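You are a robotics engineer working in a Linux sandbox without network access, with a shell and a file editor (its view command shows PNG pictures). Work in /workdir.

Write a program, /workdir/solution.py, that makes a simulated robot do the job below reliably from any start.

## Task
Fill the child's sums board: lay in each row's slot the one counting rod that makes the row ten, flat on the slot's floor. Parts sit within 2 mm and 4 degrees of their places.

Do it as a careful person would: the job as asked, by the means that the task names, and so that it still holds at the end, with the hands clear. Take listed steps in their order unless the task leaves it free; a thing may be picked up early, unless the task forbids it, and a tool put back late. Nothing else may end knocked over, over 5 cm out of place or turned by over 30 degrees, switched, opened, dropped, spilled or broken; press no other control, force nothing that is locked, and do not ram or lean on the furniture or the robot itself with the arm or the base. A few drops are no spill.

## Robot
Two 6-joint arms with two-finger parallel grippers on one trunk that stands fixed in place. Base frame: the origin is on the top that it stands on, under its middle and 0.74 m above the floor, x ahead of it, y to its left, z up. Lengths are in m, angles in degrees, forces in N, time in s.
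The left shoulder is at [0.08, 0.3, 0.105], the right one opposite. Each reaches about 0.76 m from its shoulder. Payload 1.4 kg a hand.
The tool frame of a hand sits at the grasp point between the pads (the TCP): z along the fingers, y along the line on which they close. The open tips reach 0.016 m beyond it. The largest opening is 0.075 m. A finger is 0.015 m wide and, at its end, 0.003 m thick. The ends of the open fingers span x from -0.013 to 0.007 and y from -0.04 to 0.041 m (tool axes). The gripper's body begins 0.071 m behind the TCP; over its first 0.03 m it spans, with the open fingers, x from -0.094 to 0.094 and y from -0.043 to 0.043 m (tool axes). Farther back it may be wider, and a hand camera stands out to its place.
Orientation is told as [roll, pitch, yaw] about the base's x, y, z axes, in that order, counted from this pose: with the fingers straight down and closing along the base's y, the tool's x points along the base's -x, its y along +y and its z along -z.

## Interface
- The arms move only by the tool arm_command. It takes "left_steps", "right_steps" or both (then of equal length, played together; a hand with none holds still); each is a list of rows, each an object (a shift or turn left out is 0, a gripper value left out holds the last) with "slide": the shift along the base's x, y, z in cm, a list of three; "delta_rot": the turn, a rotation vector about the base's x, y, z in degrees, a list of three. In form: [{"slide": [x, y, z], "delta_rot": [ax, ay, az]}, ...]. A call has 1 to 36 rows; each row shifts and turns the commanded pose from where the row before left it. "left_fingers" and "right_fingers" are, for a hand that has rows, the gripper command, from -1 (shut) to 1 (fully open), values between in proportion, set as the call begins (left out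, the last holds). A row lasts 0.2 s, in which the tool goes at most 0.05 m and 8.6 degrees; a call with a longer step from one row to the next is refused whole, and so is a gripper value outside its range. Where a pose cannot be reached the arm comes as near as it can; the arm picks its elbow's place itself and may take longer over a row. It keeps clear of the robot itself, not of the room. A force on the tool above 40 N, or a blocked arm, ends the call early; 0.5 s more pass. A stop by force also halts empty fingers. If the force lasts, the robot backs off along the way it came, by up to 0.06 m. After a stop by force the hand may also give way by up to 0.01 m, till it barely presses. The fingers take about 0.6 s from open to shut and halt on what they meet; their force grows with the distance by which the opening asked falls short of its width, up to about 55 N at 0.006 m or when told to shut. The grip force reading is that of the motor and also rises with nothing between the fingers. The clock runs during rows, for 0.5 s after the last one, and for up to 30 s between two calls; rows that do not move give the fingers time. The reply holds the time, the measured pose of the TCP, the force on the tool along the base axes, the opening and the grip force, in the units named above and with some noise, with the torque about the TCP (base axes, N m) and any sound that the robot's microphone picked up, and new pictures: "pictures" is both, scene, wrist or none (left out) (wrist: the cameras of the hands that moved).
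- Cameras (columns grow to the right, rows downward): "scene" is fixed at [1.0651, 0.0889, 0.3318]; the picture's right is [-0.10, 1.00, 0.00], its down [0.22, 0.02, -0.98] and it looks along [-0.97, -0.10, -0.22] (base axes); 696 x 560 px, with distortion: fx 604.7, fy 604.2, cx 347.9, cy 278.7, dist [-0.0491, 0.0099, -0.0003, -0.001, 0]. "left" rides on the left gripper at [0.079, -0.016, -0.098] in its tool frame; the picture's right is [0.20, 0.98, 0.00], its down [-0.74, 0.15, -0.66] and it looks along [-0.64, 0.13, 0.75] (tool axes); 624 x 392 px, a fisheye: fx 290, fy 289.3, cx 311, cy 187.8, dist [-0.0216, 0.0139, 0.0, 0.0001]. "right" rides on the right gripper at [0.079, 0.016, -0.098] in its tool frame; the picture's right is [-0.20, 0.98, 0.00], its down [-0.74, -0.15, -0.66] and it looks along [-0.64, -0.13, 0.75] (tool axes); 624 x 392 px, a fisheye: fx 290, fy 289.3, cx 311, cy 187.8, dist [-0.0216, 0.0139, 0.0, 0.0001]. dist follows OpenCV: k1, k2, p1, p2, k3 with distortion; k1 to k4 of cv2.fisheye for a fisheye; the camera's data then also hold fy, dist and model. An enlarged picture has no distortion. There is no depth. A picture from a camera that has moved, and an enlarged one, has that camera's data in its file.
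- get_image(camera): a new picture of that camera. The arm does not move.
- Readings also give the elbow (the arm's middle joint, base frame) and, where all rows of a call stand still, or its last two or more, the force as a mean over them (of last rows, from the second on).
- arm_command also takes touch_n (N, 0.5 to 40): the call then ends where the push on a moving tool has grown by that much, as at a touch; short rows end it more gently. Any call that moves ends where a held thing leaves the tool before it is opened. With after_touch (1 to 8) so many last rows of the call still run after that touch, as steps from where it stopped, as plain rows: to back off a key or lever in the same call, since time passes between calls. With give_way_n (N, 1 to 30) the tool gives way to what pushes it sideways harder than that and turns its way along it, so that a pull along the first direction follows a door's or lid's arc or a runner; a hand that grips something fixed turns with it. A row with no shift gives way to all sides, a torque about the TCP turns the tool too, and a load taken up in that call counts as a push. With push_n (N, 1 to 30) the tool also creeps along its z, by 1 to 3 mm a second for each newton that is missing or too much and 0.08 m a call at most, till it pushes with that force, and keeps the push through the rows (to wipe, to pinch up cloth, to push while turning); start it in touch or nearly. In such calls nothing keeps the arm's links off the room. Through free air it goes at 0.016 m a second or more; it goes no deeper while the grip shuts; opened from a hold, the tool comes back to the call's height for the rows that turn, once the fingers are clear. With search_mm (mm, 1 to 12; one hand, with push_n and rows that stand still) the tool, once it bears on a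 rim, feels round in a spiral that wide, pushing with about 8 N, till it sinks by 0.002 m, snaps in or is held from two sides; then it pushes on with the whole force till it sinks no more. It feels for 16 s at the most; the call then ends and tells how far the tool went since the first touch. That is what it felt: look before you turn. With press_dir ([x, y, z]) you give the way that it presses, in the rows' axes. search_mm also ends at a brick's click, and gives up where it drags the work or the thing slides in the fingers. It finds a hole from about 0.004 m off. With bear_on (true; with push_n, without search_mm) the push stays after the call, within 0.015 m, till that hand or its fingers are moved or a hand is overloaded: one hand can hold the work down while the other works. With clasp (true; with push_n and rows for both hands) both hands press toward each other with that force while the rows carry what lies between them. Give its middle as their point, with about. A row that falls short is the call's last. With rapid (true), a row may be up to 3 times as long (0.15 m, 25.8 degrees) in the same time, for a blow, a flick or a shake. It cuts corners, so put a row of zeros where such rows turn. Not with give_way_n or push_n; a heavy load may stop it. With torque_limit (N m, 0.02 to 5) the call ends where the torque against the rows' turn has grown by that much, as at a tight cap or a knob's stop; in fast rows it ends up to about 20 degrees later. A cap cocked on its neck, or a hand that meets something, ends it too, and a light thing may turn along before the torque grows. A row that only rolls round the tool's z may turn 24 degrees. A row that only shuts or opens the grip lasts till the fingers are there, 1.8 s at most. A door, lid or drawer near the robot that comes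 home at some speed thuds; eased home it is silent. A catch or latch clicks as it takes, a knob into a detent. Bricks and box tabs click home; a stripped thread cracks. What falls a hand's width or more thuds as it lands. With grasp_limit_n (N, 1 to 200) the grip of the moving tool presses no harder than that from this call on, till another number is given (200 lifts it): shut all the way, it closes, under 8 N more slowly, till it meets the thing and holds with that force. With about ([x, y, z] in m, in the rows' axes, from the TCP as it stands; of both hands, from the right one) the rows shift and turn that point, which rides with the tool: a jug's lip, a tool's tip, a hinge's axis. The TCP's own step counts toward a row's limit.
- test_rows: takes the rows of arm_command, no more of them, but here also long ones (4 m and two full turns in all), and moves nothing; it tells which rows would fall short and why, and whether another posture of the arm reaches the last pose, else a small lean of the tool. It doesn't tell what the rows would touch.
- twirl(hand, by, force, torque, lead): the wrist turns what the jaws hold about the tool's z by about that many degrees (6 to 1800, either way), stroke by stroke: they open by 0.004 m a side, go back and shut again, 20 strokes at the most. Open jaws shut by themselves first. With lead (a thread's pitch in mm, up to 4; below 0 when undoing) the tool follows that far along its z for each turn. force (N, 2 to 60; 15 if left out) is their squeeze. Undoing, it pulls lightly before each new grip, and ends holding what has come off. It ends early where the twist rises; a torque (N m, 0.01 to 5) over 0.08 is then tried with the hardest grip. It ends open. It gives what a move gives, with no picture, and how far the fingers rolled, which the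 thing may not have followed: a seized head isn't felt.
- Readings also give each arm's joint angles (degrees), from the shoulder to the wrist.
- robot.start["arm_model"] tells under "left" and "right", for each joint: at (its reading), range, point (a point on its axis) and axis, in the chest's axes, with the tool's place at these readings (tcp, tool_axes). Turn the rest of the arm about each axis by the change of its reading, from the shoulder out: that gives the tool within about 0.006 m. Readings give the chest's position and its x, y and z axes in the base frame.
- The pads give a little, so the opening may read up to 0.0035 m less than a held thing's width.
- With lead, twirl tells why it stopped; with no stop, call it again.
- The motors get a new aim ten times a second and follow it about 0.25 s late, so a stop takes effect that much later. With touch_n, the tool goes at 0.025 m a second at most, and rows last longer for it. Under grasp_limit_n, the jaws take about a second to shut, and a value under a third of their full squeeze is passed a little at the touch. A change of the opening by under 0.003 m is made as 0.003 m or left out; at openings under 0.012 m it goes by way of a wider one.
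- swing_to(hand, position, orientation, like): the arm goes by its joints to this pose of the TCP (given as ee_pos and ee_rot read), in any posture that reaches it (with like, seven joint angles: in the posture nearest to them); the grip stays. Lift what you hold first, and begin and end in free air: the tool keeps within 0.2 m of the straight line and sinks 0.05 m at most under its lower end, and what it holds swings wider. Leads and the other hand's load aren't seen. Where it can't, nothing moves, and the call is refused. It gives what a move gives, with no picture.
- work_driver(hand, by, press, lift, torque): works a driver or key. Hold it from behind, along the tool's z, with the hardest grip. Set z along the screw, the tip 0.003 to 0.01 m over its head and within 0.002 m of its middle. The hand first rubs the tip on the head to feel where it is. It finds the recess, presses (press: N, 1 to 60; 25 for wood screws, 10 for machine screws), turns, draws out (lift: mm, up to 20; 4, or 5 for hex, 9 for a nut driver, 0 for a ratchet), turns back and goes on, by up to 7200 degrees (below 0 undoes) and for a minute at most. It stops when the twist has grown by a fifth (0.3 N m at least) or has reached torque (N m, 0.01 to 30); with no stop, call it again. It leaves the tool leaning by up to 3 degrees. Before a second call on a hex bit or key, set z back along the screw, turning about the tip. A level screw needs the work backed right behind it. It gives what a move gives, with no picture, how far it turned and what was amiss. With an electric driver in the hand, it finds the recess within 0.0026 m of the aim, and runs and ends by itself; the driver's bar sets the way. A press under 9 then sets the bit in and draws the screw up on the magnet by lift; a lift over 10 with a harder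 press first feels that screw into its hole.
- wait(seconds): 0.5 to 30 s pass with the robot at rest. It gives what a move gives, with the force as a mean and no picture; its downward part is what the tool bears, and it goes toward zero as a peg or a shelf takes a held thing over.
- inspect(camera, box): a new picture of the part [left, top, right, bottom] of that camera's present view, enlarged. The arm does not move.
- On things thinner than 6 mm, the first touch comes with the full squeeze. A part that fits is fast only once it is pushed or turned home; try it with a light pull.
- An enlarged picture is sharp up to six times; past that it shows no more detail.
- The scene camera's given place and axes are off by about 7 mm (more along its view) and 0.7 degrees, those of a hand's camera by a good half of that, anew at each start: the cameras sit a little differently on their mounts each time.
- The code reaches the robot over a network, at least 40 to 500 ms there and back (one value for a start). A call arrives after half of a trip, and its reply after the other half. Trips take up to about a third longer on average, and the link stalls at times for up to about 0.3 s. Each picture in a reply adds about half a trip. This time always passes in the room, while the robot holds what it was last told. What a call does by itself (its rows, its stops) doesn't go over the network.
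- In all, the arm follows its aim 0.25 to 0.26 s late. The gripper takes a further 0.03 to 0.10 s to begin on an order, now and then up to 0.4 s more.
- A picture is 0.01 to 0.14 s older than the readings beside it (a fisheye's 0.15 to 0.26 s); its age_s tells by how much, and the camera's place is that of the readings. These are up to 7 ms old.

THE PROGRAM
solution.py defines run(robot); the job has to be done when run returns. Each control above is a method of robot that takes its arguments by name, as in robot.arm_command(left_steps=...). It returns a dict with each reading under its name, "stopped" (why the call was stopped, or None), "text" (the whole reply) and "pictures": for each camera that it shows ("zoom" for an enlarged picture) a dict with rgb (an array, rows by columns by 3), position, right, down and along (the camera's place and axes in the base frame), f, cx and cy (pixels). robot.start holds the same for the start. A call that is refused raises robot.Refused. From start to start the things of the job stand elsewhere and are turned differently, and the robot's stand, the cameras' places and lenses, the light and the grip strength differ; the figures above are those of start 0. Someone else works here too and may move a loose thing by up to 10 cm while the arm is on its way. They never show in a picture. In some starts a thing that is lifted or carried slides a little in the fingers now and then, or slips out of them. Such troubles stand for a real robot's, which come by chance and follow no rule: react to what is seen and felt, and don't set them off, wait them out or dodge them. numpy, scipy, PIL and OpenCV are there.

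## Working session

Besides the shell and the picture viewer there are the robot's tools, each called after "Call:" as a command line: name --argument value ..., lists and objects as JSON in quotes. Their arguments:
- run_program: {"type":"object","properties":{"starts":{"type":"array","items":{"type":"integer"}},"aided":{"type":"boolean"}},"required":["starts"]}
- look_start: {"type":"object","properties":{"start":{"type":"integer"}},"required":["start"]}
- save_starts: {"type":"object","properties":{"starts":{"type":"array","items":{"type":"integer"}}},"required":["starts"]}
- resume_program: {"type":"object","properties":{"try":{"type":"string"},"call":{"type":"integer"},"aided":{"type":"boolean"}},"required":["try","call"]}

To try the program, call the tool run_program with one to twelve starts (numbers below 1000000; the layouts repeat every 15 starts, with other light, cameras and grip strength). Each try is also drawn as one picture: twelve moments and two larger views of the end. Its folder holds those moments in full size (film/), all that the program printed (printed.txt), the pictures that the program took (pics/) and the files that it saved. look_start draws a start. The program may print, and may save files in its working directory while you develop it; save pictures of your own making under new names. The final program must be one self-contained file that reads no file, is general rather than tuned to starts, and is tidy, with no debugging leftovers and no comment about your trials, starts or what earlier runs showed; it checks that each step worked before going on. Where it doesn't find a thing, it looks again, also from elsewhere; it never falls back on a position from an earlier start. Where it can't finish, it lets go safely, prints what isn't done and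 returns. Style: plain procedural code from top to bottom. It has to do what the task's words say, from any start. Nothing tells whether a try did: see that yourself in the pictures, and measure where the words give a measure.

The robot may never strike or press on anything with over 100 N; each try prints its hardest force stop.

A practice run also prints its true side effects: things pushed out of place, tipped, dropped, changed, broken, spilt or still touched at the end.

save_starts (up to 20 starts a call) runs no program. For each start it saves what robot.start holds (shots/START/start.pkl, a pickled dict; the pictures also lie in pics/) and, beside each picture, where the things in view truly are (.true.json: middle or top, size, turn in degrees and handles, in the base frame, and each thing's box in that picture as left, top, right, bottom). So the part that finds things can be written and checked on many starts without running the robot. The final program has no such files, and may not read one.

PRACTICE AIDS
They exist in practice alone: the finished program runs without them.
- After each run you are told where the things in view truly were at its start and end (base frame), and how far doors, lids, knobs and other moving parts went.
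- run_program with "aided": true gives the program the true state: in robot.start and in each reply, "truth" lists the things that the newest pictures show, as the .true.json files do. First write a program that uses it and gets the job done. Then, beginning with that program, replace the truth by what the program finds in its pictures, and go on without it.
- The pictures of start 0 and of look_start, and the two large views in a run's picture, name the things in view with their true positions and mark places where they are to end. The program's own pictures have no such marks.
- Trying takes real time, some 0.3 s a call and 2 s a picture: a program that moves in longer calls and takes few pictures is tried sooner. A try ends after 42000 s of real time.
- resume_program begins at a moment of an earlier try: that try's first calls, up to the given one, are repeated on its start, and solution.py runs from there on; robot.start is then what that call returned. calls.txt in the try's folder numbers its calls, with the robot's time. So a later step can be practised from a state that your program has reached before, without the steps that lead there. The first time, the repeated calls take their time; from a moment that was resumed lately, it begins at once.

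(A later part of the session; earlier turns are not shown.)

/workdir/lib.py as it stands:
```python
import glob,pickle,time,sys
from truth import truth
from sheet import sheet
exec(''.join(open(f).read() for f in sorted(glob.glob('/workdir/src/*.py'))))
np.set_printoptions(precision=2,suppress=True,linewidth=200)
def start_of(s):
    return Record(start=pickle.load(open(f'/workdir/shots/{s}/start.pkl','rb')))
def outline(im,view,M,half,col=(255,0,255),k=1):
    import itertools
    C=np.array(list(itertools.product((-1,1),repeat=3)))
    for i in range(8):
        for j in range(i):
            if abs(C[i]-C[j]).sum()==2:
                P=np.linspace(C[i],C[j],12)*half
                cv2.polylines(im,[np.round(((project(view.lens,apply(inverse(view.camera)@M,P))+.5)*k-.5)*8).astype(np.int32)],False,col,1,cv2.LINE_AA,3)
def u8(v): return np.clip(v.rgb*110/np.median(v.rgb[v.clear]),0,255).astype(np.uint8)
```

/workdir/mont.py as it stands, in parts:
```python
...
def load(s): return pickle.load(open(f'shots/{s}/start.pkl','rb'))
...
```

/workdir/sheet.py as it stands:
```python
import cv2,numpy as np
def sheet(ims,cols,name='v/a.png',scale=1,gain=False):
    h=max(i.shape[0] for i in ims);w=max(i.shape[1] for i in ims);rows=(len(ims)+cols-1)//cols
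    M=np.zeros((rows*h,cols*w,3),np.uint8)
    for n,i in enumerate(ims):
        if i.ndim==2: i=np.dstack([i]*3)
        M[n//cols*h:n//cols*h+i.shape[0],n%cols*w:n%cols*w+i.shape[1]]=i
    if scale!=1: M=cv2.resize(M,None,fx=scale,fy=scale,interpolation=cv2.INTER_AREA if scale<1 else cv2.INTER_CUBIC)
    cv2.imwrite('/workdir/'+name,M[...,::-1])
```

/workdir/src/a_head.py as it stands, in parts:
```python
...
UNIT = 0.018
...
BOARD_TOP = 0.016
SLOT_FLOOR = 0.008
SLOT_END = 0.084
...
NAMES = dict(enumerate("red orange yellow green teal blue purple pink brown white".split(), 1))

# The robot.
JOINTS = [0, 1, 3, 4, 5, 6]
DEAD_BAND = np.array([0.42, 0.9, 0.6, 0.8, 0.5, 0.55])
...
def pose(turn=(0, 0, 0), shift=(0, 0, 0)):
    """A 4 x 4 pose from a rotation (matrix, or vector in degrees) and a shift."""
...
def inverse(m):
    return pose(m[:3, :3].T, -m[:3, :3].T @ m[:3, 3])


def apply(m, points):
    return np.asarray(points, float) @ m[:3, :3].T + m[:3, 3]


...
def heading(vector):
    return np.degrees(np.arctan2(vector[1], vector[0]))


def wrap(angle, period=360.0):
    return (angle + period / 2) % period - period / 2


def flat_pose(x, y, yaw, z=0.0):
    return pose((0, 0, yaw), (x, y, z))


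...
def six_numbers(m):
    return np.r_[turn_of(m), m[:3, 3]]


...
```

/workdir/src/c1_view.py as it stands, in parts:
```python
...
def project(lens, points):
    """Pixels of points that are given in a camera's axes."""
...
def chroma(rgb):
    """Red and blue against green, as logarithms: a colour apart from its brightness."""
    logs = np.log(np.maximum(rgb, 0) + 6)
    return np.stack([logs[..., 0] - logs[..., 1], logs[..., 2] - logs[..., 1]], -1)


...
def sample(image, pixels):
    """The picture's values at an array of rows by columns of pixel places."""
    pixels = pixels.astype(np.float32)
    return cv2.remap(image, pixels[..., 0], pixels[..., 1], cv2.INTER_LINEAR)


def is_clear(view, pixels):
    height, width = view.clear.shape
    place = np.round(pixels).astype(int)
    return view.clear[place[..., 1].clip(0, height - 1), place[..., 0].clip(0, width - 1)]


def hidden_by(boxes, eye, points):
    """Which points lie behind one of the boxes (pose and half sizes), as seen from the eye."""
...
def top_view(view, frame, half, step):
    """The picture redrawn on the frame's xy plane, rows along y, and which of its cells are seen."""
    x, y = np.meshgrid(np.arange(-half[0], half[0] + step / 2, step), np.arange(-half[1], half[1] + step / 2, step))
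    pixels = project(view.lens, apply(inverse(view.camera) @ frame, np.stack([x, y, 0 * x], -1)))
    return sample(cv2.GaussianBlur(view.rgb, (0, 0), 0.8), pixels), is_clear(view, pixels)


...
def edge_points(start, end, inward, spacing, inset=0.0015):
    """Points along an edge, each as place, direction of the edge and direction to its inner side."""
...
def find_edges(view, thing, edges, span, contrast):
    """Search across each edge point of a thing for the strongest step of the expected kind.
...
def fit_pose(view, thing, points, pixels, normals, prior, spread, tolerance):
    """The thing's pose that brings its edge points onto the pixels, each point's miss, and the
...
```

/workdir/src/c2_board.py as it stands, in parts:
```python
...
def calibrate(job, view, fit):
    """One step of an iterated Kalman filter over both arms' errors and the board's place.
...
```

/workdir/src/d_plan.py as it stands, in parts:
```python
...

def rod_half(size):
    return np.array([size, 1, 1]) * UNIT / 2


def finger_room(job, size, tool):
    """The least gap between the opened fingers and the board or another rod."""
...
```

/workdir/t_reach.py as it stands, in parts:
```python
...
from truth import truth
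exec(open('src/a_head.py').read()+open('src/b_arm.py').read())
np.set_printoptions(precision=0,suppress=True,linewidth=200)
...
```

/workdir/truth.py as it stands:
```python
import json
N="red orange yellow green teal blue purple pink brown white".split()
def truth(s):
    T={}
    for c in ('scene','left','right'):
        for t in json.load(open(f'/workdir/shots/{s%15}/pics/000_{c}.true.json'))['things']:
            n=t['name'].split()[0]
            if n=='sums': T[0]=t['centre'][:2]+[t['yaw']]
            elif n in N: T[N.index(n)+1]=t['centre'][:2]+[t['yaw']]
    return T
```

View /workdir/v/a.png

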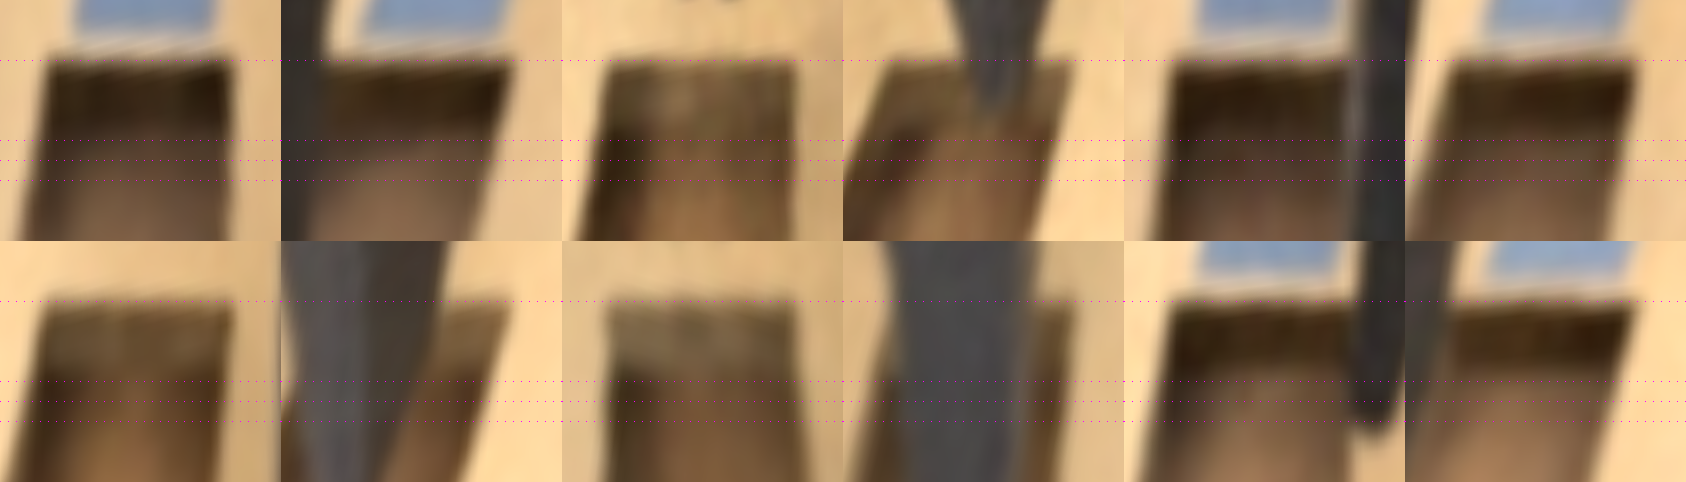

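```bash
cd /workdir && python - <<'E'
p='src/a_head.py';s=open(p).read()
s=s.replace("SLOT_FLOOR = 0.008","SLOT_FLOOR = 0.0095")
s=s.replace('''
# The robot.''','''TINTS = {1: (0.75, -0.03), 2: (0.57, -0.68), 3: (0.17, -1.05), 4: (-0.6, -0.55), 5: (-0.78, 0.03),
         6: (-0.42, 0.52), 7: (0.32, 0.6), 8: (0.43, 0.16), 9: (0.31, -0.25), 10: (0.02, -0.02)}
OTHER_TINTS = [(0.22, -0.45), (-0.16, 0.24)]

# The robot.''')
open(p,'w').write(s)
p='src/d_plan.py';s=open(p).read()
s=s.replace('''def rod_half(size):
    return np.array([size, 1, 1]) * UNIT / 2


''','')
open(p,'w').write(s)
E
cat > src/c3_rods.py <<'E'
# ---------------------------------------------------------------- seeing the rods

def rod_half(size):
    return np.array([size, 1, 1]) * UNIT / 2


def tint_gap(rgb, tint):
    """How far colours lie from a tint. Shade makes a colour paler, so that counts for less."""
    away = chroma(rgb) - tint
    length = np.linalg.norm(tint)
    paler = np.clip(-(away @ tint) / length, 0, 0.3 * length)
    return np.linalg.norm(away + 0.7 * paler[..., None] * tint / length, axis=-1)


def tint_map(rgb):
    """For each colour the size of the rod that it suits best; over ten for wood and squares."""
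    tints = np.array(list(TINTS.values()) + OTHER_TINTS)
    return np.argmin([tint_gap(rgb, tint) for tint in tints], axis=0) + 1


def rod_edges(size, eye):
    """Points on the edges that a rod shows to an eye. Their last figure is 1 on its outline."""
    half, axes, edges = rod_half(size), np.eye(3), []
    for along in range(3):
        a, b = (along + 1) % 3, (along + 2) % 3
        for face, other in [(i * axes[a], j * axes[b]) for i in (-1, 1) for j in (-1, 1)]:
            corner = (face + other) * half
            sight = (eye - corner) / np.linalg.norm(eye - corner)
            if sight @ face < sight @ other:
                face, other = other, face
            if sight @ face > 0 and not 0 < sight @ other < 0.13:
                edges += [np.r_[point, sight @ other <= 0] for point in edge_points(
                    corner - half * axes[along], corner + half * axes[along], -other, 0.002, 0.002)]
    return np.array(edges)


def fit_rod(view, size, guess, spread, others=(), board=None, spans=(0.004, 0.0025, 0.0012)):
    """Fit a rod to its edges. Returns its pose, the share of the visible edge points that agree,
    the number of its ends that were seen, and a score; or None where the picture denies it."""
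    rod, eye, tint = guess, view.camera[:3, 3], np.array(TINTS[size])

    def contrast(outside, inside):
        gap = tint_gap(inside, tint)
        step = np.log((inside.sum(-1) + 18) / (outside.sum(-1) + 18))
        step = np.maximum(step, -0.5 * step).clip(0, 0.6)
        return (edges[:, 9:10] * (tint_gap(outside, tint) - gap) + step) * np.exp(-(gap / 0.35) ** 4)

    for span in spans:
        edges = rod_edges(size, apply(inverse(rod), eye))
        places = apply(rod, edges[:, :3])
        usable = ~hidden_by(others, eye, places) & is_clear(view, project(view.lens, apply(inverse(view.camera), places)))
        if board is not None:
            usable &= apply(inverse(board), places)[:, 2] > BOARD_TOP + 0.001
        edges = edges[usable]
        if len(edges) < 14:
            return None
        pixels, normals, score, visible = find_edges(view, rod, edges, span, contrast)
        good = visible & (score > 0.09)
        if good.sum() < 14:
            return None
        rod, miss, _ = fit_pose(view, rod, edges[good, :3], pixels[good], normals[good], guess, spread,
                                max(0.6, 500 * span))
    good[good] = np.abs(miss) < 1.0
    weight = visible * np.where(edges[:, 9] > 0, 1.0, 0.4)
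    ends = [(np.abs(edges[:, 3]) < 0.5) & (side * edges[:, 0] > 0) for side in (-1, 1)]
    end_shares = [weight[end & good].sum() / weight[end].sum() for end in ends if visible[end].sum() >= 5]
    share = weight[good].sum() / weight.sum()
    if share < 0.55 or min(end_shares, default=1) < 0.35 or colour_share(view, size, rod, others) < 0.55:
        return None
    return Record(pose=rod, share=share, ends=len(end_shares), score=share ** 3 * weight[good].sum())


def colour_share(view, size, rod, others):
    """How much of the face that a rod would turn upward shows the rod's colour."""
    half, up = rod_half(size), np.argmax(np.abs(rod[2, :3]))
    points = np.array(np.meshgrid(np.linspace(-0.9, 0.9, 3 * size + 3), (-0.65, 0.65), (-0.65, 0.65))).reshape(3, -1).T
    points[:, up] = np.sign(rod[2, up])
    places = apply(rod, points * half)
    pixels = project(view.lens, apply(inverse(view.camera), places))
    seen = is_clear(view, pixels) & ~hidden_by(others, view.camera[:3, 3], places)
    return np.mean(tint_map(sample(view.rgb, pixels[None, seen])) == size) if seen.sum() > 3 else 0.0


def rod_guesses(view, size, around, reach, floor):
    """Rough poses of patches of the rod's colour that lie within reach of a place, on a level floor.

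    Seen on the planes of its top and of its foot, a rod's outline overlaps in its footprint.
    """
    step, mask = 0.002, True
    for height in (UNIT,) if size == 10 else (UNIT, 0.002):
        rgb, seen = top_view(view, flat_pose(*around, 0, floor + height), (reach, reach), step)
        mask = mask & seen & (tint_gap(rgb, np.array(TINTS[size])) < (0.12 if size > 8 else 0.3))
        mask[mask] = tint_map(rgb[mask]) == size
    if size == 10:
        bright = ndimage.gaussian_filter(np.log(rgb[..., 1] + 6), 0.7)
        mask &= bright - ndimage.grey_opening(np.where(seen, bright, 9), size=(17, 17)) > 0.14
    mask = ndimage.binary_opening(ndimage.binary_closing(mask, iterations=2), iterations=2)
    labels, count = ndimage.label(mask)
    guesses, length = [], size * UNIT
    for label in np.argsort(-np.bincount(labels.ravel())[1:])[:4] + 1:
        cells = np.argwhere(labels == label)[:, ::-1].astype(np.float32)
        middle, sides, angle = cv2.minAreaRect(cells)
        long, short = (max(sides) + 1) * step, (min(sides) + 1) * step
        if not (0.3 * length < long < length + 0.03 and 0.008 < short < 0.036):
            continue
        guess = flat_pose(*(np.array(middle) * step - reach + around), angle + 90 * (sides[1] > sides[0]), floor + UNIT / 2)
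        spare = abs(length - long) / 2
        guesses += [guess @ pose(shift=(x, 0, 0)) for x in ((0,) if spare < 0.003 else (0, -spare, spare))]
    return guesses


E
cat > t_rods.py <<'E'
from lib import *
VS=pickle.load(open('views.pkl','rb'));ims=[]
for s,(B,V) in VS.items():
    T=truth(s);W=B@inverse(flat_pose(*T[0]));t=time.time();R={k:[] for k in NAMES}
    for tag,v,r in V:
        if tag[0]=='slot': continue
        for k in NAMES if tag[0]=='survey' else [tag[1]]:
            M=W@flat_pose(*T[k],UNIT/2)
            gs=rod_guesses(v,k,v.camera[:2,3],.33,0)
            fs=[f for f in (fit_rod(v,k,g,[.5,.5,15,.02,.02,.0015]) for g in gs) if f]
            f=max(fs,key=lambda f:f.score,default=None)
            if f is None:
                if tag[0]=='rod': R[k].append('R:--')
                continue
            d=inverse(M)@f.pose;e=np.linalg.norm(d[:2,3])*1000
            R[k].append(f'{tag[0][0].upper()}:{e:.0f}/{wrap(heading(d[:3,0]),90 if k==1 else 180):.0f}/{d[2,3]*1000:.1f}/{f.share:.2f}/{f.ends}'+('!!!' if e>12 else ''))
    print(s,round(time.time()-t))
    for k in R: print('  ',k,*R[k])
E
python t_rods.py
```

```text
14 4
   1 S:1/-2/-0.0/1.00/2 R:--
   2 S:1/-1/-0.3/0.93/2 R:1/-0/-0.5/0.94/2
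   3 S:3/0/-0.3/0.78/2 R:1/0/-0.8/0.98/2
   4 S:2/0/-0.2/0.97/2 S:0/0/-0.4/0.98/2 S:2/-0/-0.1/0.96/1 R:3/0/-1.0/0.99/2
   5 S:2/0/-0.4/0.75/2 R:1/-0/-0.3/1.00/2
   6 S:2/-0/-0.6/1.00/2 R:2/-1/-0.9/0.97/2
   7 R:2/-0/-0.9/0.94/2
   8 S:2/-1/-0.7/0.95/2 S:3/-1/-0.4/0.98/2 R:2/-1/-1.5/1.00/2
   9 S:2/-1/-0.1/0.96/1 S:2/-1/-0.4/1.00/2 S:2/-1/-0.4/1.00/2 R:1/-1/-0.8/0.89/2
   10 S:2/-0/-0.3/0.93/1 R:--
2 4
   1 S:2/-3/-0.1/0.99/2 S:3/-0/-0.1/1.00/2 S:4/7/-0.1/0.85/2 R:2/1/-0.3/0.95/2
   2 S:2/-1/-0.3/0.97/2 S:1/-2/-0.2/0.95/2 R:1/0/-0.8/0.97/2
   3 S:2/-0/-0.3/1.00/2 R:2/-1/-0.8/0.97/2
   4 S:2/-0/-0.6/0.98/2 S:3/-1/-0.2/0.92/2 S:3/-1/-0.2/0.91/2 S:4/-1/-0.4/0.96/2 R:2/0/-0.5/0.93/2
   5 S:4/-1/-0.6/0.94/2 R:1/-0/-0.6/0.90/2
   6 S:2/-0/-0.3/0.99/1 S:1/-1/-0.5/0.98/2 R:1/-0/-1.4/0.82/2
   7 S:3/-1/-0.7/0.94/2 S:3/-1/-0.2/0.98/1 S:5/-0/-0.8/0.97/2 R:2/-0/-0.2/0.94/2
   8 R:0/-1/-1.0/1.00/2
   9 S:2/-1/-0.3/0.68/2 S:1/-1/-0.5/0.97/2 R:1/-1/-0.8/0.71/2
   10 S:2/-1/-0.7/0.68/2 S:2/-0/-0.3/0.65/2 S:3/-1/-0.2/0.78/2 S:3/-0/0.1/0.95/1 R:--
8 3
   1 S:1/-1/-0.1/0.98/2 S:1/5/0.0/0.84/2 S:1/4/0.0/0.80/2 R:2/2/-0.1/0.90/2
   2 R:4/-0/0.2/1.00/2
   3 S:1/1/-0.4/0.95/2 S:1/0/-0.1/0.93/2 R:2/-1/-0.1/0.94/2
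   4 S:1/0/-0.4/0.94/2 S:2/0/-0.6/0.98/2 S:1/-0/-0.2/1.00/1 S:2/0/-0.5/0.96/2 R:3/0/-0.8/0.86/2
   5 S:3/-0/-0.5/0.98/2 R:4/0/-0.3/0.68/2
   6 S:1/-0/-0.6/0.96/2 R:1/0/0.2/1.00/2
   7 S:1/-0/-0.3/1.00/2 S:0/-0/-0.4/0.98/2 S:2/-1/-0.9/0.99/2 R:2/-1/-1.0/1.00/2
   8 R:--
   9 S:1/-0/-0.6/0.93/2 S:1/-0/-0.4/0.73/2 R:1/-0/-0.1/0.96/2
   10 S:1/-0/-0.4/0.57/2 S:3/-0/-0.3/0.58/2 R:--
9 4
   1 S:1/-5/-0.2/0.94/2 S:3/-4/-0.2/0.90/2 S:5/-2/-0.2/0.88/2 R:2/1/-0.5/0.90/2
   2 S:3/-1/-0.3/0.94/2 R:2/-0/-0.6/1.00/2
   3 R:4/-1/-0.4/0.98/2
   4 S:3/0/-0.3/0.97/2 S:4/0/-0.2/0.98/2 S:4/-1/-0.5/0.96/2 S:3/-1/-0.5/0.95/2 S:2/-1/-0.5/0.99/2 R:3/0/-0.7/0.87/2
   5 R:2/-0/0.2/0.69/2
   6 S:1/-0/-0.7/0.81/2 S:2/0/-0.2/0.71/1 R:3/0/0.1/0.95/2
   7 S:2/-0/-0.5/0.97/2 S:2/-1/-0.2/0.95/2 S:3/-1/-0.5/0.98/2 S:3/-1/-0.4/0.79/2 R:3/-1/-0.3/0.79/2
   8 S:2/-1/-0.3/0.98/2 S:1/-1/-0.2/0.97/2 R:4/-1/-0.3/0.92/2
   9 S:2/-1/-0.5/0.85/2 R:6/-1/-0.0/0.94/2
   10 S:3/-0/-0.5/0.65/2 S:3/-1/-0.5/0.80/2 R:--
20 4
   1 S:2/-1/-0.2/0.98/2 S:2/-4/-0.2/0.95/2 S:0/2/-0.2/1.00/2 R:2/1/-0.3/0.86/2
   2 S:1/0/-0.4/0.96/2 S:0/-1/-0.4/0.97/2 S:1/-0/-0.3/0.99/2 R:2/1/-0.4/0.75/2
   3 R:2/0/-1.0/0.98/2
   4 S:1/0/-0.6/0.96/2 S:3/-0/-0.5/1.00/2 S:1/-0/-0.4/0.99/2 R:1/1/-1.0/1.00/2
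   5 S:2/1/-0.6/0.98/2 S:1/1/-0.1/0.88/1 R:4/0/0.4/0.91/2
   6 S:1/-0/-0.6/1.00/2 S:0/-0/-0.7/1.00/2 S:1/-0/-0.4/0.99/1 R:0/-0/-1.2/0.91/2
   7 S:1/-1/-0.2/0.80/1 S:0/-0/-0.4/1.00/1 R:--
   8 S:1/0/-0.4/0.98/1 S:1/1/-0.4/1.00/2 S:1/0/-0.3/0.98/2 R:1/0/-0.7/0.98/2
   9 S:1/-0/-0.3/0.69/2 S:0/-0/-0.6/0.97/2 R:1/-1/-0.0/0.97/2
   10 S:1/0/-1.1/0.94/2 S:2/0/-1.2/0.92/2 S:0/0/-0.7/0.88/1 R:4/0/-1.0/0.92/2
27 4
   1 S:1/-5/-0.1/0.94/2 S:2/1/-0.2/0.98/2 S:2/0/-0.2/0.98/2 R:3/-3/-0.3/0.95/2
   2 S:2/1/-0.3/0.94/2 R:2/1/-0.6/1.00/2
   3 R:3/1/-0.5/0.96/2
   4 S:1/0/-0.5/0.99/2 S:2/-0/-0.3/1.00/2 S:2/0/-0.3/0.99/2 R:4/0/-1.2/0.92/2
   5 R:3/-0/-0.4/0.83/2
   6 S:2/1/-0.4/1.00/2 S:2/1/-0.2/1.00/2 S:3/1/-0.3/1.00/2 R:56/0/-0.4/0.66/1!!!
   7 R:1/1/-0.8/0.94/2
   8 S:2/0/-0.5/1.00/2 S:3/1/-0.2/1.00/1 S:3/1/-0.4/0.99/2 R:2/1/-1.2/0.96/2
   9 S:3/-0/-0.1/0.96/1 S:2/0/-0.1/0.75/2 S:3/0/-0.2/0.99/1 R:3/-0/-0.2/0.94/2
   10 S:2/0/-0.1/1.00/1 R:--
```

```bash
cd /workdir
cat > t_r2.py <<'E'
from lib import *
VS=pickle.load(open('views.pkl','rb'));ims=[]
for s,k in((14,1),(14,10),(2,10),(8,8),(8,10),(9,10),(20,7),(27,6),(27,10)):
    B,V=VS[s];T=truth(s);W=B@inverse(flat_pose(*T[0]));v=[v for tag,v,r in V if tag==('rod',k)][0];M=W@flat_pose(*T[k],UNIT/2)
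    im=u8(v);im[~v.clear]=im[~v.clear]//2+np.uint8([40,0,0])
    gs=rod_guesses(v,k,v.camera[:2,3],.33,0)
    for g in gs: outline(im,v,g,rod_half(k),(0,255,255))
    f=fit_rod(v,k,M,[.5,.5,15,.02,.02,.0015],spans=(.006,.004,.0025,.0012))
    print(s,k,len(gs),f and (round(f.share,2),f.ends),colour_share(v,k,M,()))
    if f: outline(im,v,f.pose,rod_half(k))
    ims.append(im)
sheet(ims,3)
E
python t_r2.py
```

```text
14 1 1 (np.float64(1.0), 2) 0.8333333333333334
14 10 0 (np.float64(0.97), 2) 1.0
2 10 0 (np.float64(0.94), 2) 1.0
8 8 3 None 0.9629629629629629
8 10 3 (np.float64(0.78), 1) 1.0
9 10 0 None 1.0
20 7 1 None 0.9791666666666666
27 6 6 None 0.9523809523809523
27 10 0 (np.float64(0.98), 2) 1.0
```

View /workdir/v/a.png

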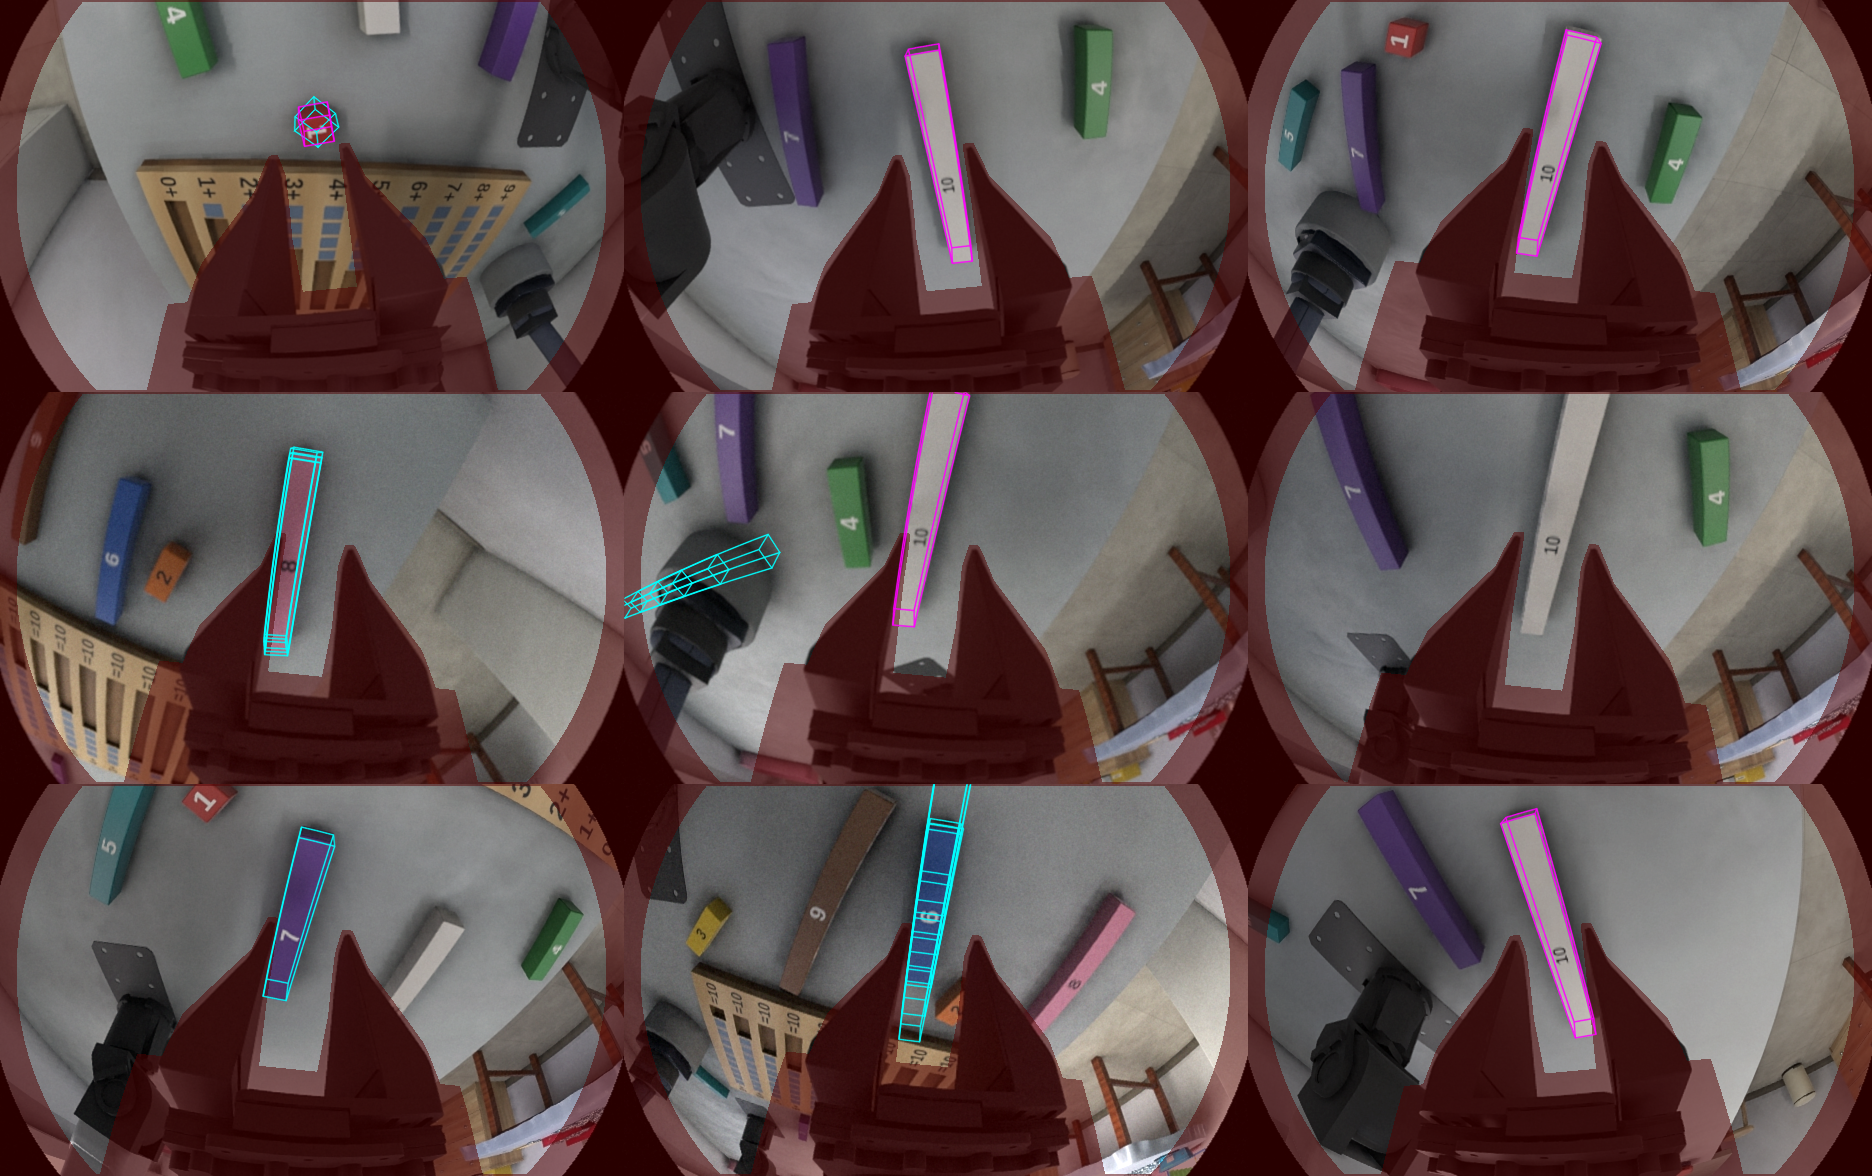

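```bash
cd /workdir && cat > t_r3.py <<'E'
from lib import *
import lib
VS=pickle.load(open('views.pkl','rb'));ims=[]
def dbg(v,k,g,spread,crop=None,z=2.5,**kw):
    keep={};fe,fp=lib.find_edges,lib.fit_pose
    def s1(*x): keep['a']=x;keep['r']=fe(*x);return keep['r']
    def s2(*x): keep['p']=fp(*x);return keep['p']
    lib.find_edges,lib.fit_pose=s1,s2;f=fit_rod(v,k,g,spread,**kw);lib.find_edges,lib.fit_pose=fe,fp
    im=cv2.resize(u8(v),None,fx=z,fy=z,interpolation=cv2.INTER_CUBIC)
    if 'p' in keep:
        e=keep['a'][2];px,n,sc,vis=keep['r'];rod=keep['p'][0];P=project(v.lens,apply(inverse(v.camera)@rod,e[:,:3]));miss=((P-px)*n).sum(1)
        for p,m,s_,vi in zip(P,miss,sc,vis): cv2.circle(im,tuple(np.round((p+.5)*z-.5).astype(int).tolist()),1,(0,0,255) if not vi else (255,255,0) if s_<=.09 else (0,255,0) if abs(m)<1 else (255,0,0),-1)
    return f,im
if __name__=='__main__':
  for s,k in((8,8),(9,10),(20,7),(27,6)):
    B,V=VS[s];T=truth(s);W=B@inverse(flat_pose(*T[0]));v=[v for tag,v,r in V if tag==('rod',k)][0];M=W@flat_pose(*T[k],UNIT/2)
    gs=rod_guesses(v,k,v.camera[:2,3],.33,0)
    f,im=dbg(v,k,gs[0] if k in(7,8) else M,[.5,.5,15,.02,.02,.0015]);ims.append(im[:750,600:1000])
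  sheet(ims,4)
E
python t_r3.py
```

```text
(no output)
```

View /workdir/v/a.png

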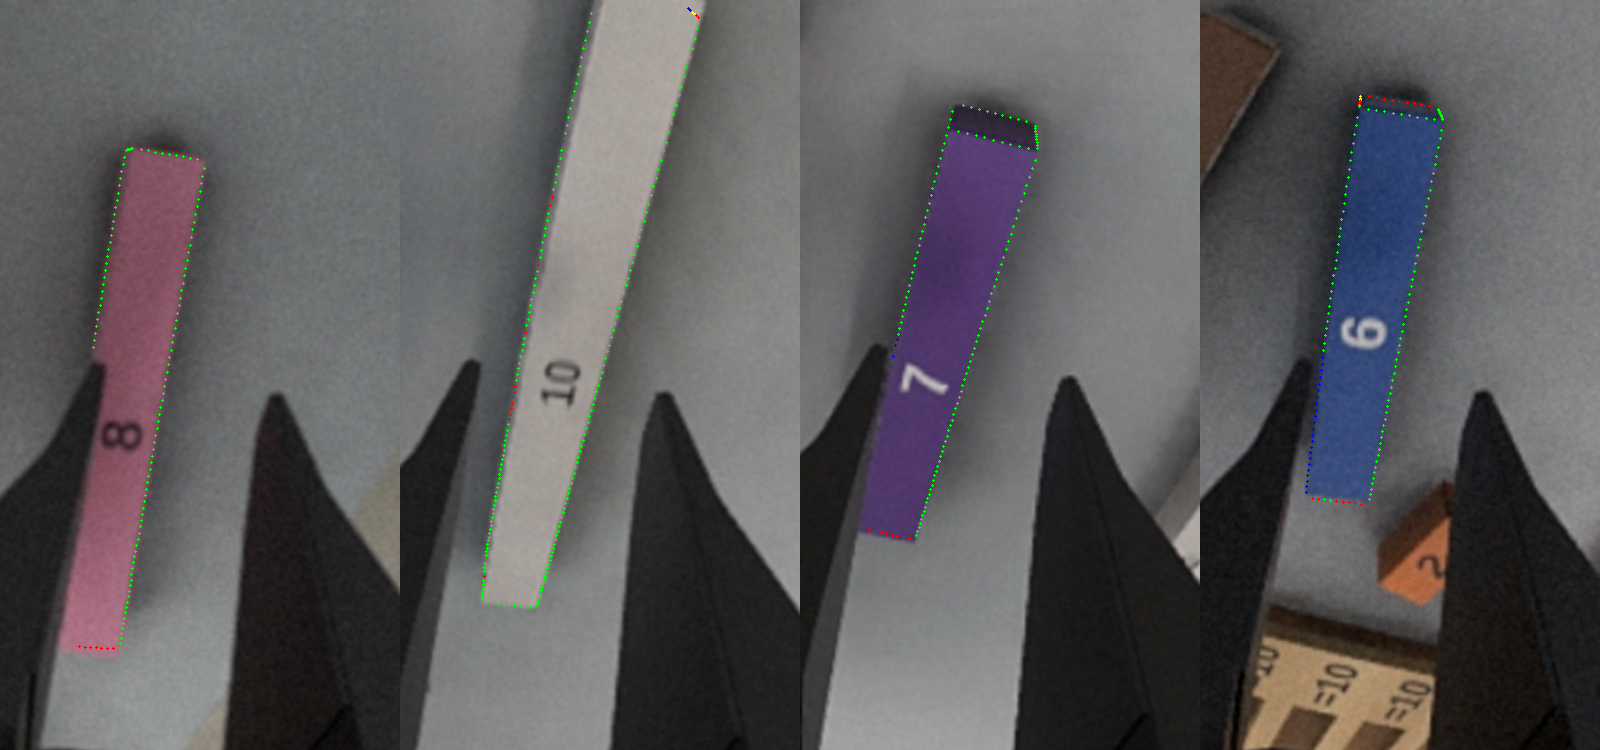

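```bash
cd /workdir && python - <<'E'
p='src/c3_rods.py';s=open(p).read()
s=s.replace('''                    corner - half * axes[along], corner + half * axes[along], -other, 0.002, 0.002)]''','''                    corner - half * axes[along], corner + half * axes[along], -other,
                    0.0025 if along == 0 and size > 2 else 0.0012, 0.002)]''')
s=s.replace('''                                max(0.6, 500 * span))
    good[good] = np.abs(miss) < 1.0
    weight = visible * np.where(edges[:, 9] > 0, 1.0, 0.4)
    ends = [(np.abs(edges[:, 3]) < 0.5) & (side * edges[:, 0] > 0) for side in (-1, 1)]
''','''                                max(1.0, 600 * span))
    good[good] = np.abs(miss) < 1.3
    weight = visible * np.where(edges[:, 9] > 0, 1.0, 0.4)
    across = (np.abs(edges[:, 3]) < 0.5) & (np.abs(edges[:, 3:6] @ rod[2, :3]) < 0.7)
    ends = [across & (side * edges[:, 0] > 0) for side in (-1, 1)]
''')
s=s.replace('''        bright = ndimage.gaussian_filter(np.log(rgb[..., 1] + 6), 0.7)
        mask &= bright - ndimage.grey_opening(np.where(seen, bright, 9), size=(17, 17)) > 0.14
    mask = ndimage.binary_opening(ndimage.binary_closing(mask, iterations=2), iterations=2)
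''','''        bright, grey = ndimage.gaussian_filter(np.log(rgb[..., 1] + 6), 0.7), mask
        table = grey
        for _ in range(3):
            level = cv2.blur(bright * table, (41, 41)) / (cv2.blur(table.astype(np.float32), (41, 41)) + 1e-3)
            mask, table = grey & (bright > level + 0.13), grey & (np.abs(bright - level) < 0.2) & (bright < level + 0.1)
    mask = ndimage.binary_opening(ndimage.binary_closing(mask, np.ones((6, 6))), iterations=2)
''')
s=s.replace("[:4] + 1:","[:6] + 1:")
s=s.replace('''(0, -spare, spare))]
''','''(0, -spare, spare))]
        guesses += [guess @ pose((0, 0, turn)) for turn in (30, 60) if size == 1]
''')
open(p,'w').write(s)
E
sed -i 's/.02,.02,.0015/.02,.02,.003/' t_rods.py; python t_rods.py
```

```text
14 4
   1 S:2/2/-0.5/0.99/2 S:1/-2/-0.2/1.00/2 S:1/-0/-0.5/0.94/2 R:2/-1/-0.9/1.00/2
   2 S:2/-2/-1.5/0.97/2 R:2/-0/-1.9/1.00/2
   3 S:3/0/-0.7/0.84/2 R:1/0/-1.8/0.98/2
   4 S:2/0/-0.3/0.99/2 S:0/0/-0.9/0.97/2 S:2/-0/-0.1/0.94/1 R:3/0/-2.1/1.00/2
   5 S:1/0/-0.8/0.82/2 R:1/0/-0.5/1.00/2
   6 S:2/-0/-0.9/1.00/2 R:2/-1/-2.1/0.99/2
   7 R:2/-0/-2.2/0.99/2
   8 S:3/-0/-1.6/0.99/2 S:4/-1/-0.8/0.99/2 R:2/-1/-1.8/1.00/2
   9 S:2/-1/-0.2/0.93/1 S:2/-1/-0.6/1.00/2 S:2/-1/-0.4/1.00/2 R:1/-1/-1.1/0.95/2
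   10 S:385/-12/-0.0/0.98/0!!! S:2/-0/-0.8/0.99/1 R:--
2 3
   1 S:2/-3/-0.4/0.99/2 S:3/0/-0.1/1.00/2 S:5/7/-0.3/0.90/2 R:2/-1/-1.2/0.99/2
   2 S:2/-1/-1.0/0.98/2 S:1/-1/-0.7/0.98/2 R:2/-0/-2.2/1.00/2
   3 S:3/-0/-0.7/1.00/2 R:3/-1/-1.2/1.00/2
   4 S:2/-0/-1.2/0.97/2 S:3/-1/-0.7/1.00/2 S:3/-1/-0.7/0.96/2 S:4/-1/-1.0/0.96/2 R:2/-0/-0.6/1.00/2
   5 S:5/-1/-1.3/0.98/2 R:1/-0/-0.8/0.91/2
   6 S:2/-0/-0.5/0.99/1 S:1/-1/-0.9/0.98/2 R:1/-0/-2.1/0.91/2
   7 S:3/-1/-1.0/0.93/2 S:4/-1/-0.3/0.98/1 S:5/-0/-1.4/0.98/2 R:2/-0/-0.4/0.97/2
   8 R:0/-1/-1.3/1.00/2
   9 S:2/-1/-0.8/0.86/2 S:2/-1/-0.9/0.97/2 R:--
   10 S:2/-1/-1.3/0.81/2 S:2/-0/-0.5/0.72/2 S:3/-0/-0.5/0.85/2 S:3/-0/0.1/0.92/1 R:2/-0/-0.2/0.92/2
8 3
   1 S:2/-6/-0.0/0.98/2 S:0/2/-0.3/0.96/2 S:3/4/-0.2/0.95/2 S:2/-5/-0.4/0.88/2 S:1/5/0.2/0.89/2 R:2/1/-0.9/1.00/2
   2 R:4/-0/0.6/1.00/2
   3 S:1/1/-1.0/0.98/2 S:1/0/-0.5/0.97/2 R:3/-1/-0.6/1.00/2
   4 S:0/0/-1.5/0.98/2 S:2/0/-1.2/0.98/2 S:1/-0/-0.4/1.00/1 S:2/0/-0.9/0.97/2 R:3/0/-1.1/0.91/2
   5 S:3/-0/-1.0/0.97/2 R:4/0/-0.5/0.84/2
   6 S:2/-0/-1.4/0.97/2 R:1/0/0.2/1.00/2
   7 S:1/-0/-0.6/1.00/2 S:0/-0/-0.6/0.99/2 S:2/-1/-1.5/0.99/2 R:2/-1/-1.4/0.99/2
   8 R:--
   9 S:1/-0/-0.9/0.95/2 S:2/-0/-0.8/0.83/2 R:1/-0/-0.2/0.96/2
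   10 S:0/-0/-1.1/0.57/2 S:1/-0/-0.7/0.92/1 R:--
9 4
   1 S:1/-4/-0.7/0.97/2 S:3/-2/-0.6/0.91/2 S:5/8/-0.1/0.91/2 R:2/0/-2.1/0.98/2
   2 S:3/-1/-1.2/0.98/2 R:3/-0/-1.1/1.00/2
   3 R:4/-1/-0.9/0.98/2
   4 S:3/0/-0.8/0.99/2 S:4/0/-0.5/0.99/2 S:3/-0/-1.0/0.96/2 S:3/-0/-0.9/0.95/2 S:1/-1/-1.0/0.99/2 R:4/0/-1.4/0.91/2
   5 R:2/-0/0.2/0.79/2
   6 S:2/-0/-1.1/0.88/2 S:2/-0/-0.5/0.76/1 R:3/0/0.3/0.94/2
   7 S:2/-0/-1.3/0.98/2 S:2/-1/-0.2/0.96/2 S:3/-1/-0.9/0.98/2 S:4/-1/-0.9/0.96/2 R:3/-1/-0.4/0.89/2
   8 S:2/-1/-0.6/0.98/2 S:1/-1/-0.4/0.99/2 R:4/-1/-0.3/0.97/2
   9 S:2/-1/-1.0/0.98/2 R:6/-1/0.2/0.92/2
   10 S:2/-0/-1.2/0.70/2 S:2/-1/-1.2/0.86/2 S:3/-0/-1.2/0.68/2 S:2/-1/-1.0/0.86/1 R:8/-1/-1.4/0.98/1
20 3
   1 S:2/-2/-0.6/0.99/2 S:2/-4/-0.6/0.97/2 S:0/1/-0.5/1.00/2 R:3/0/-1.6/0.99/2
   2 S:2/0/-1.1/0.98/2 S:1/-0/-1.1/0.97/2 S:2/-0/-0.7/0.99/2 R:2/0/-2.4/0.90/2
   3 R:2/0/-1.5/0.98/2
   4 S:1/1/-0.9/0.96/2 S:3/-0/-1.0/1.00/2 S:1/-0/-0.7/0.99/2 R:1/1/-1.3/1.00/2
   5 S:3/1/-1.1/0.97/2 S:1/1/-0.3/0.94/1 R:4/0/0.7/0.93/2
   6 S:1/-0/-0.9/1.00/2 S:1/-0/-1.0/0.99/2 S:2/-0/-0.7/0.99/1 R:1/-0/-1.5/0.93/2
   7 S:1/-1/-0.3/0.84/1 S:0/-0/-0.6/1.00/1 R:2/-0/1.2/1.00/2
   8 S:2/0/-0.5/0.98/1 S:1/1/-0.6/1.00/2 S:1/0/-0.4/1.00/2 R:1/0/-0.6/0.98/2
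   9 S:1/-0/-0.2/0.77/2 S:0/-0/-0.7/0.97/2 R:1/-1/-0.1/0.98/2
   10 S:0/0/-1.4/0.91/2 S:2/0/-1.7/0.92/2 S:1/0/-1.4/0.92/1 R:4/0/-1.3/0.88/2
27 3
   1 S:1/-5/-0.4/0.95/2 S:2/1/-0.6/0.99/2 S:2/0/-0.5/0.99/2 R:4/-2/-1.4/0.99/2
   2 S:2/1/-1.3/0.97/2 R:1/0/-1.3/1.00/2
   3 R:3/1/-1.2/0.99/2
   4 S:2/0/-1.0/1.00/2 S:2/-0/-0.5/1.00/2 S:2/0/-0.5/1.00/2 R:4/0/-1.6/0.93/2
   5 R:--
   6 S:2/1/-0.6/1.00/2 S:2/1/-0.2/1.00/2 S:3/1/-0.4/1.00/2 R:--
   7 R:1/1/-0.8/0.95/2
   8 S:2/0/-0.7/1.00/2 S:3/1/-0.3/0.99/1 S:3/1/-0.6/0.99/2 R:2/1/-1.5/0.94/2
   9 S:3/-0/-0.3/0.96/1 S:2/0/0.0/0.81/2 S:3/0/-0.2/1.00/1 R:--
   10 S:350/10/-0.5/0.55/2!!! S:2/0/-0.2/1.00/1 R:--
```

```bash
cd /workdir && cat > t_r4.py <<'E'
from t_r3 import *
ims=[]
for s,k in((8,8),(2,9),(27,5),(27,6),(27,9),(14,10),(8,10),(27,10)):
    B,V=VS[s];T=truth(s);W=B@inverse(flat_pose(*T[0]));v=[v for tag,v,r in V if tag==('rod',k)][0];M=W@flat_pose(*T[k],UNIT/2)
    gs=rod_guesses(v,k,v.camera[:2,3],.33,0);g=min(gs,key=lambda g:np.linalg.norm(g[:3,3]-M[:3,3]),default=M)
    print(s,k,len(gs),six_numbers(inverse(M)@g)*[1,1,1,1e3,1e3,1e3],end=' ')
    if np.linalg.norm(g[:3,3]-M[:3,3])>.02: g=M
    f,im=dbg(v,k,g,[.5,.5,15,.02,.02,.003],z=2);ims.append(im[:600,450:850]);print(f and f.share)
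sheet(ims,4)
E
python t_r4.py
```

```text
8 8 3 [ 0.    0.   -0.29 -6.15  2.51  0.  ] None
2 9 1 [ 0.    0.   -0.76 -1.15 -0.17  0.  ] None
27 5 1 [ 0.    0.   -0.   -3.5   0.52  0.  ] None
27 6 1 [ 0.    0.    0.45 -1.55  2.07  0.  ] None
27 9 3 [   0.      0.     67.55    0.39 -272.66    0.  ] 0.9587628865979382
14 10 0 [0. 0. 0. 0. 0. 0.] 0.9571428571428572
8 10 0 [0. 0. 0. 0. 0. 0.] 0.952
27 10 6 [  0.     0.   103.69 105.61 106.62   0.  ] 0.9657142857142857
```

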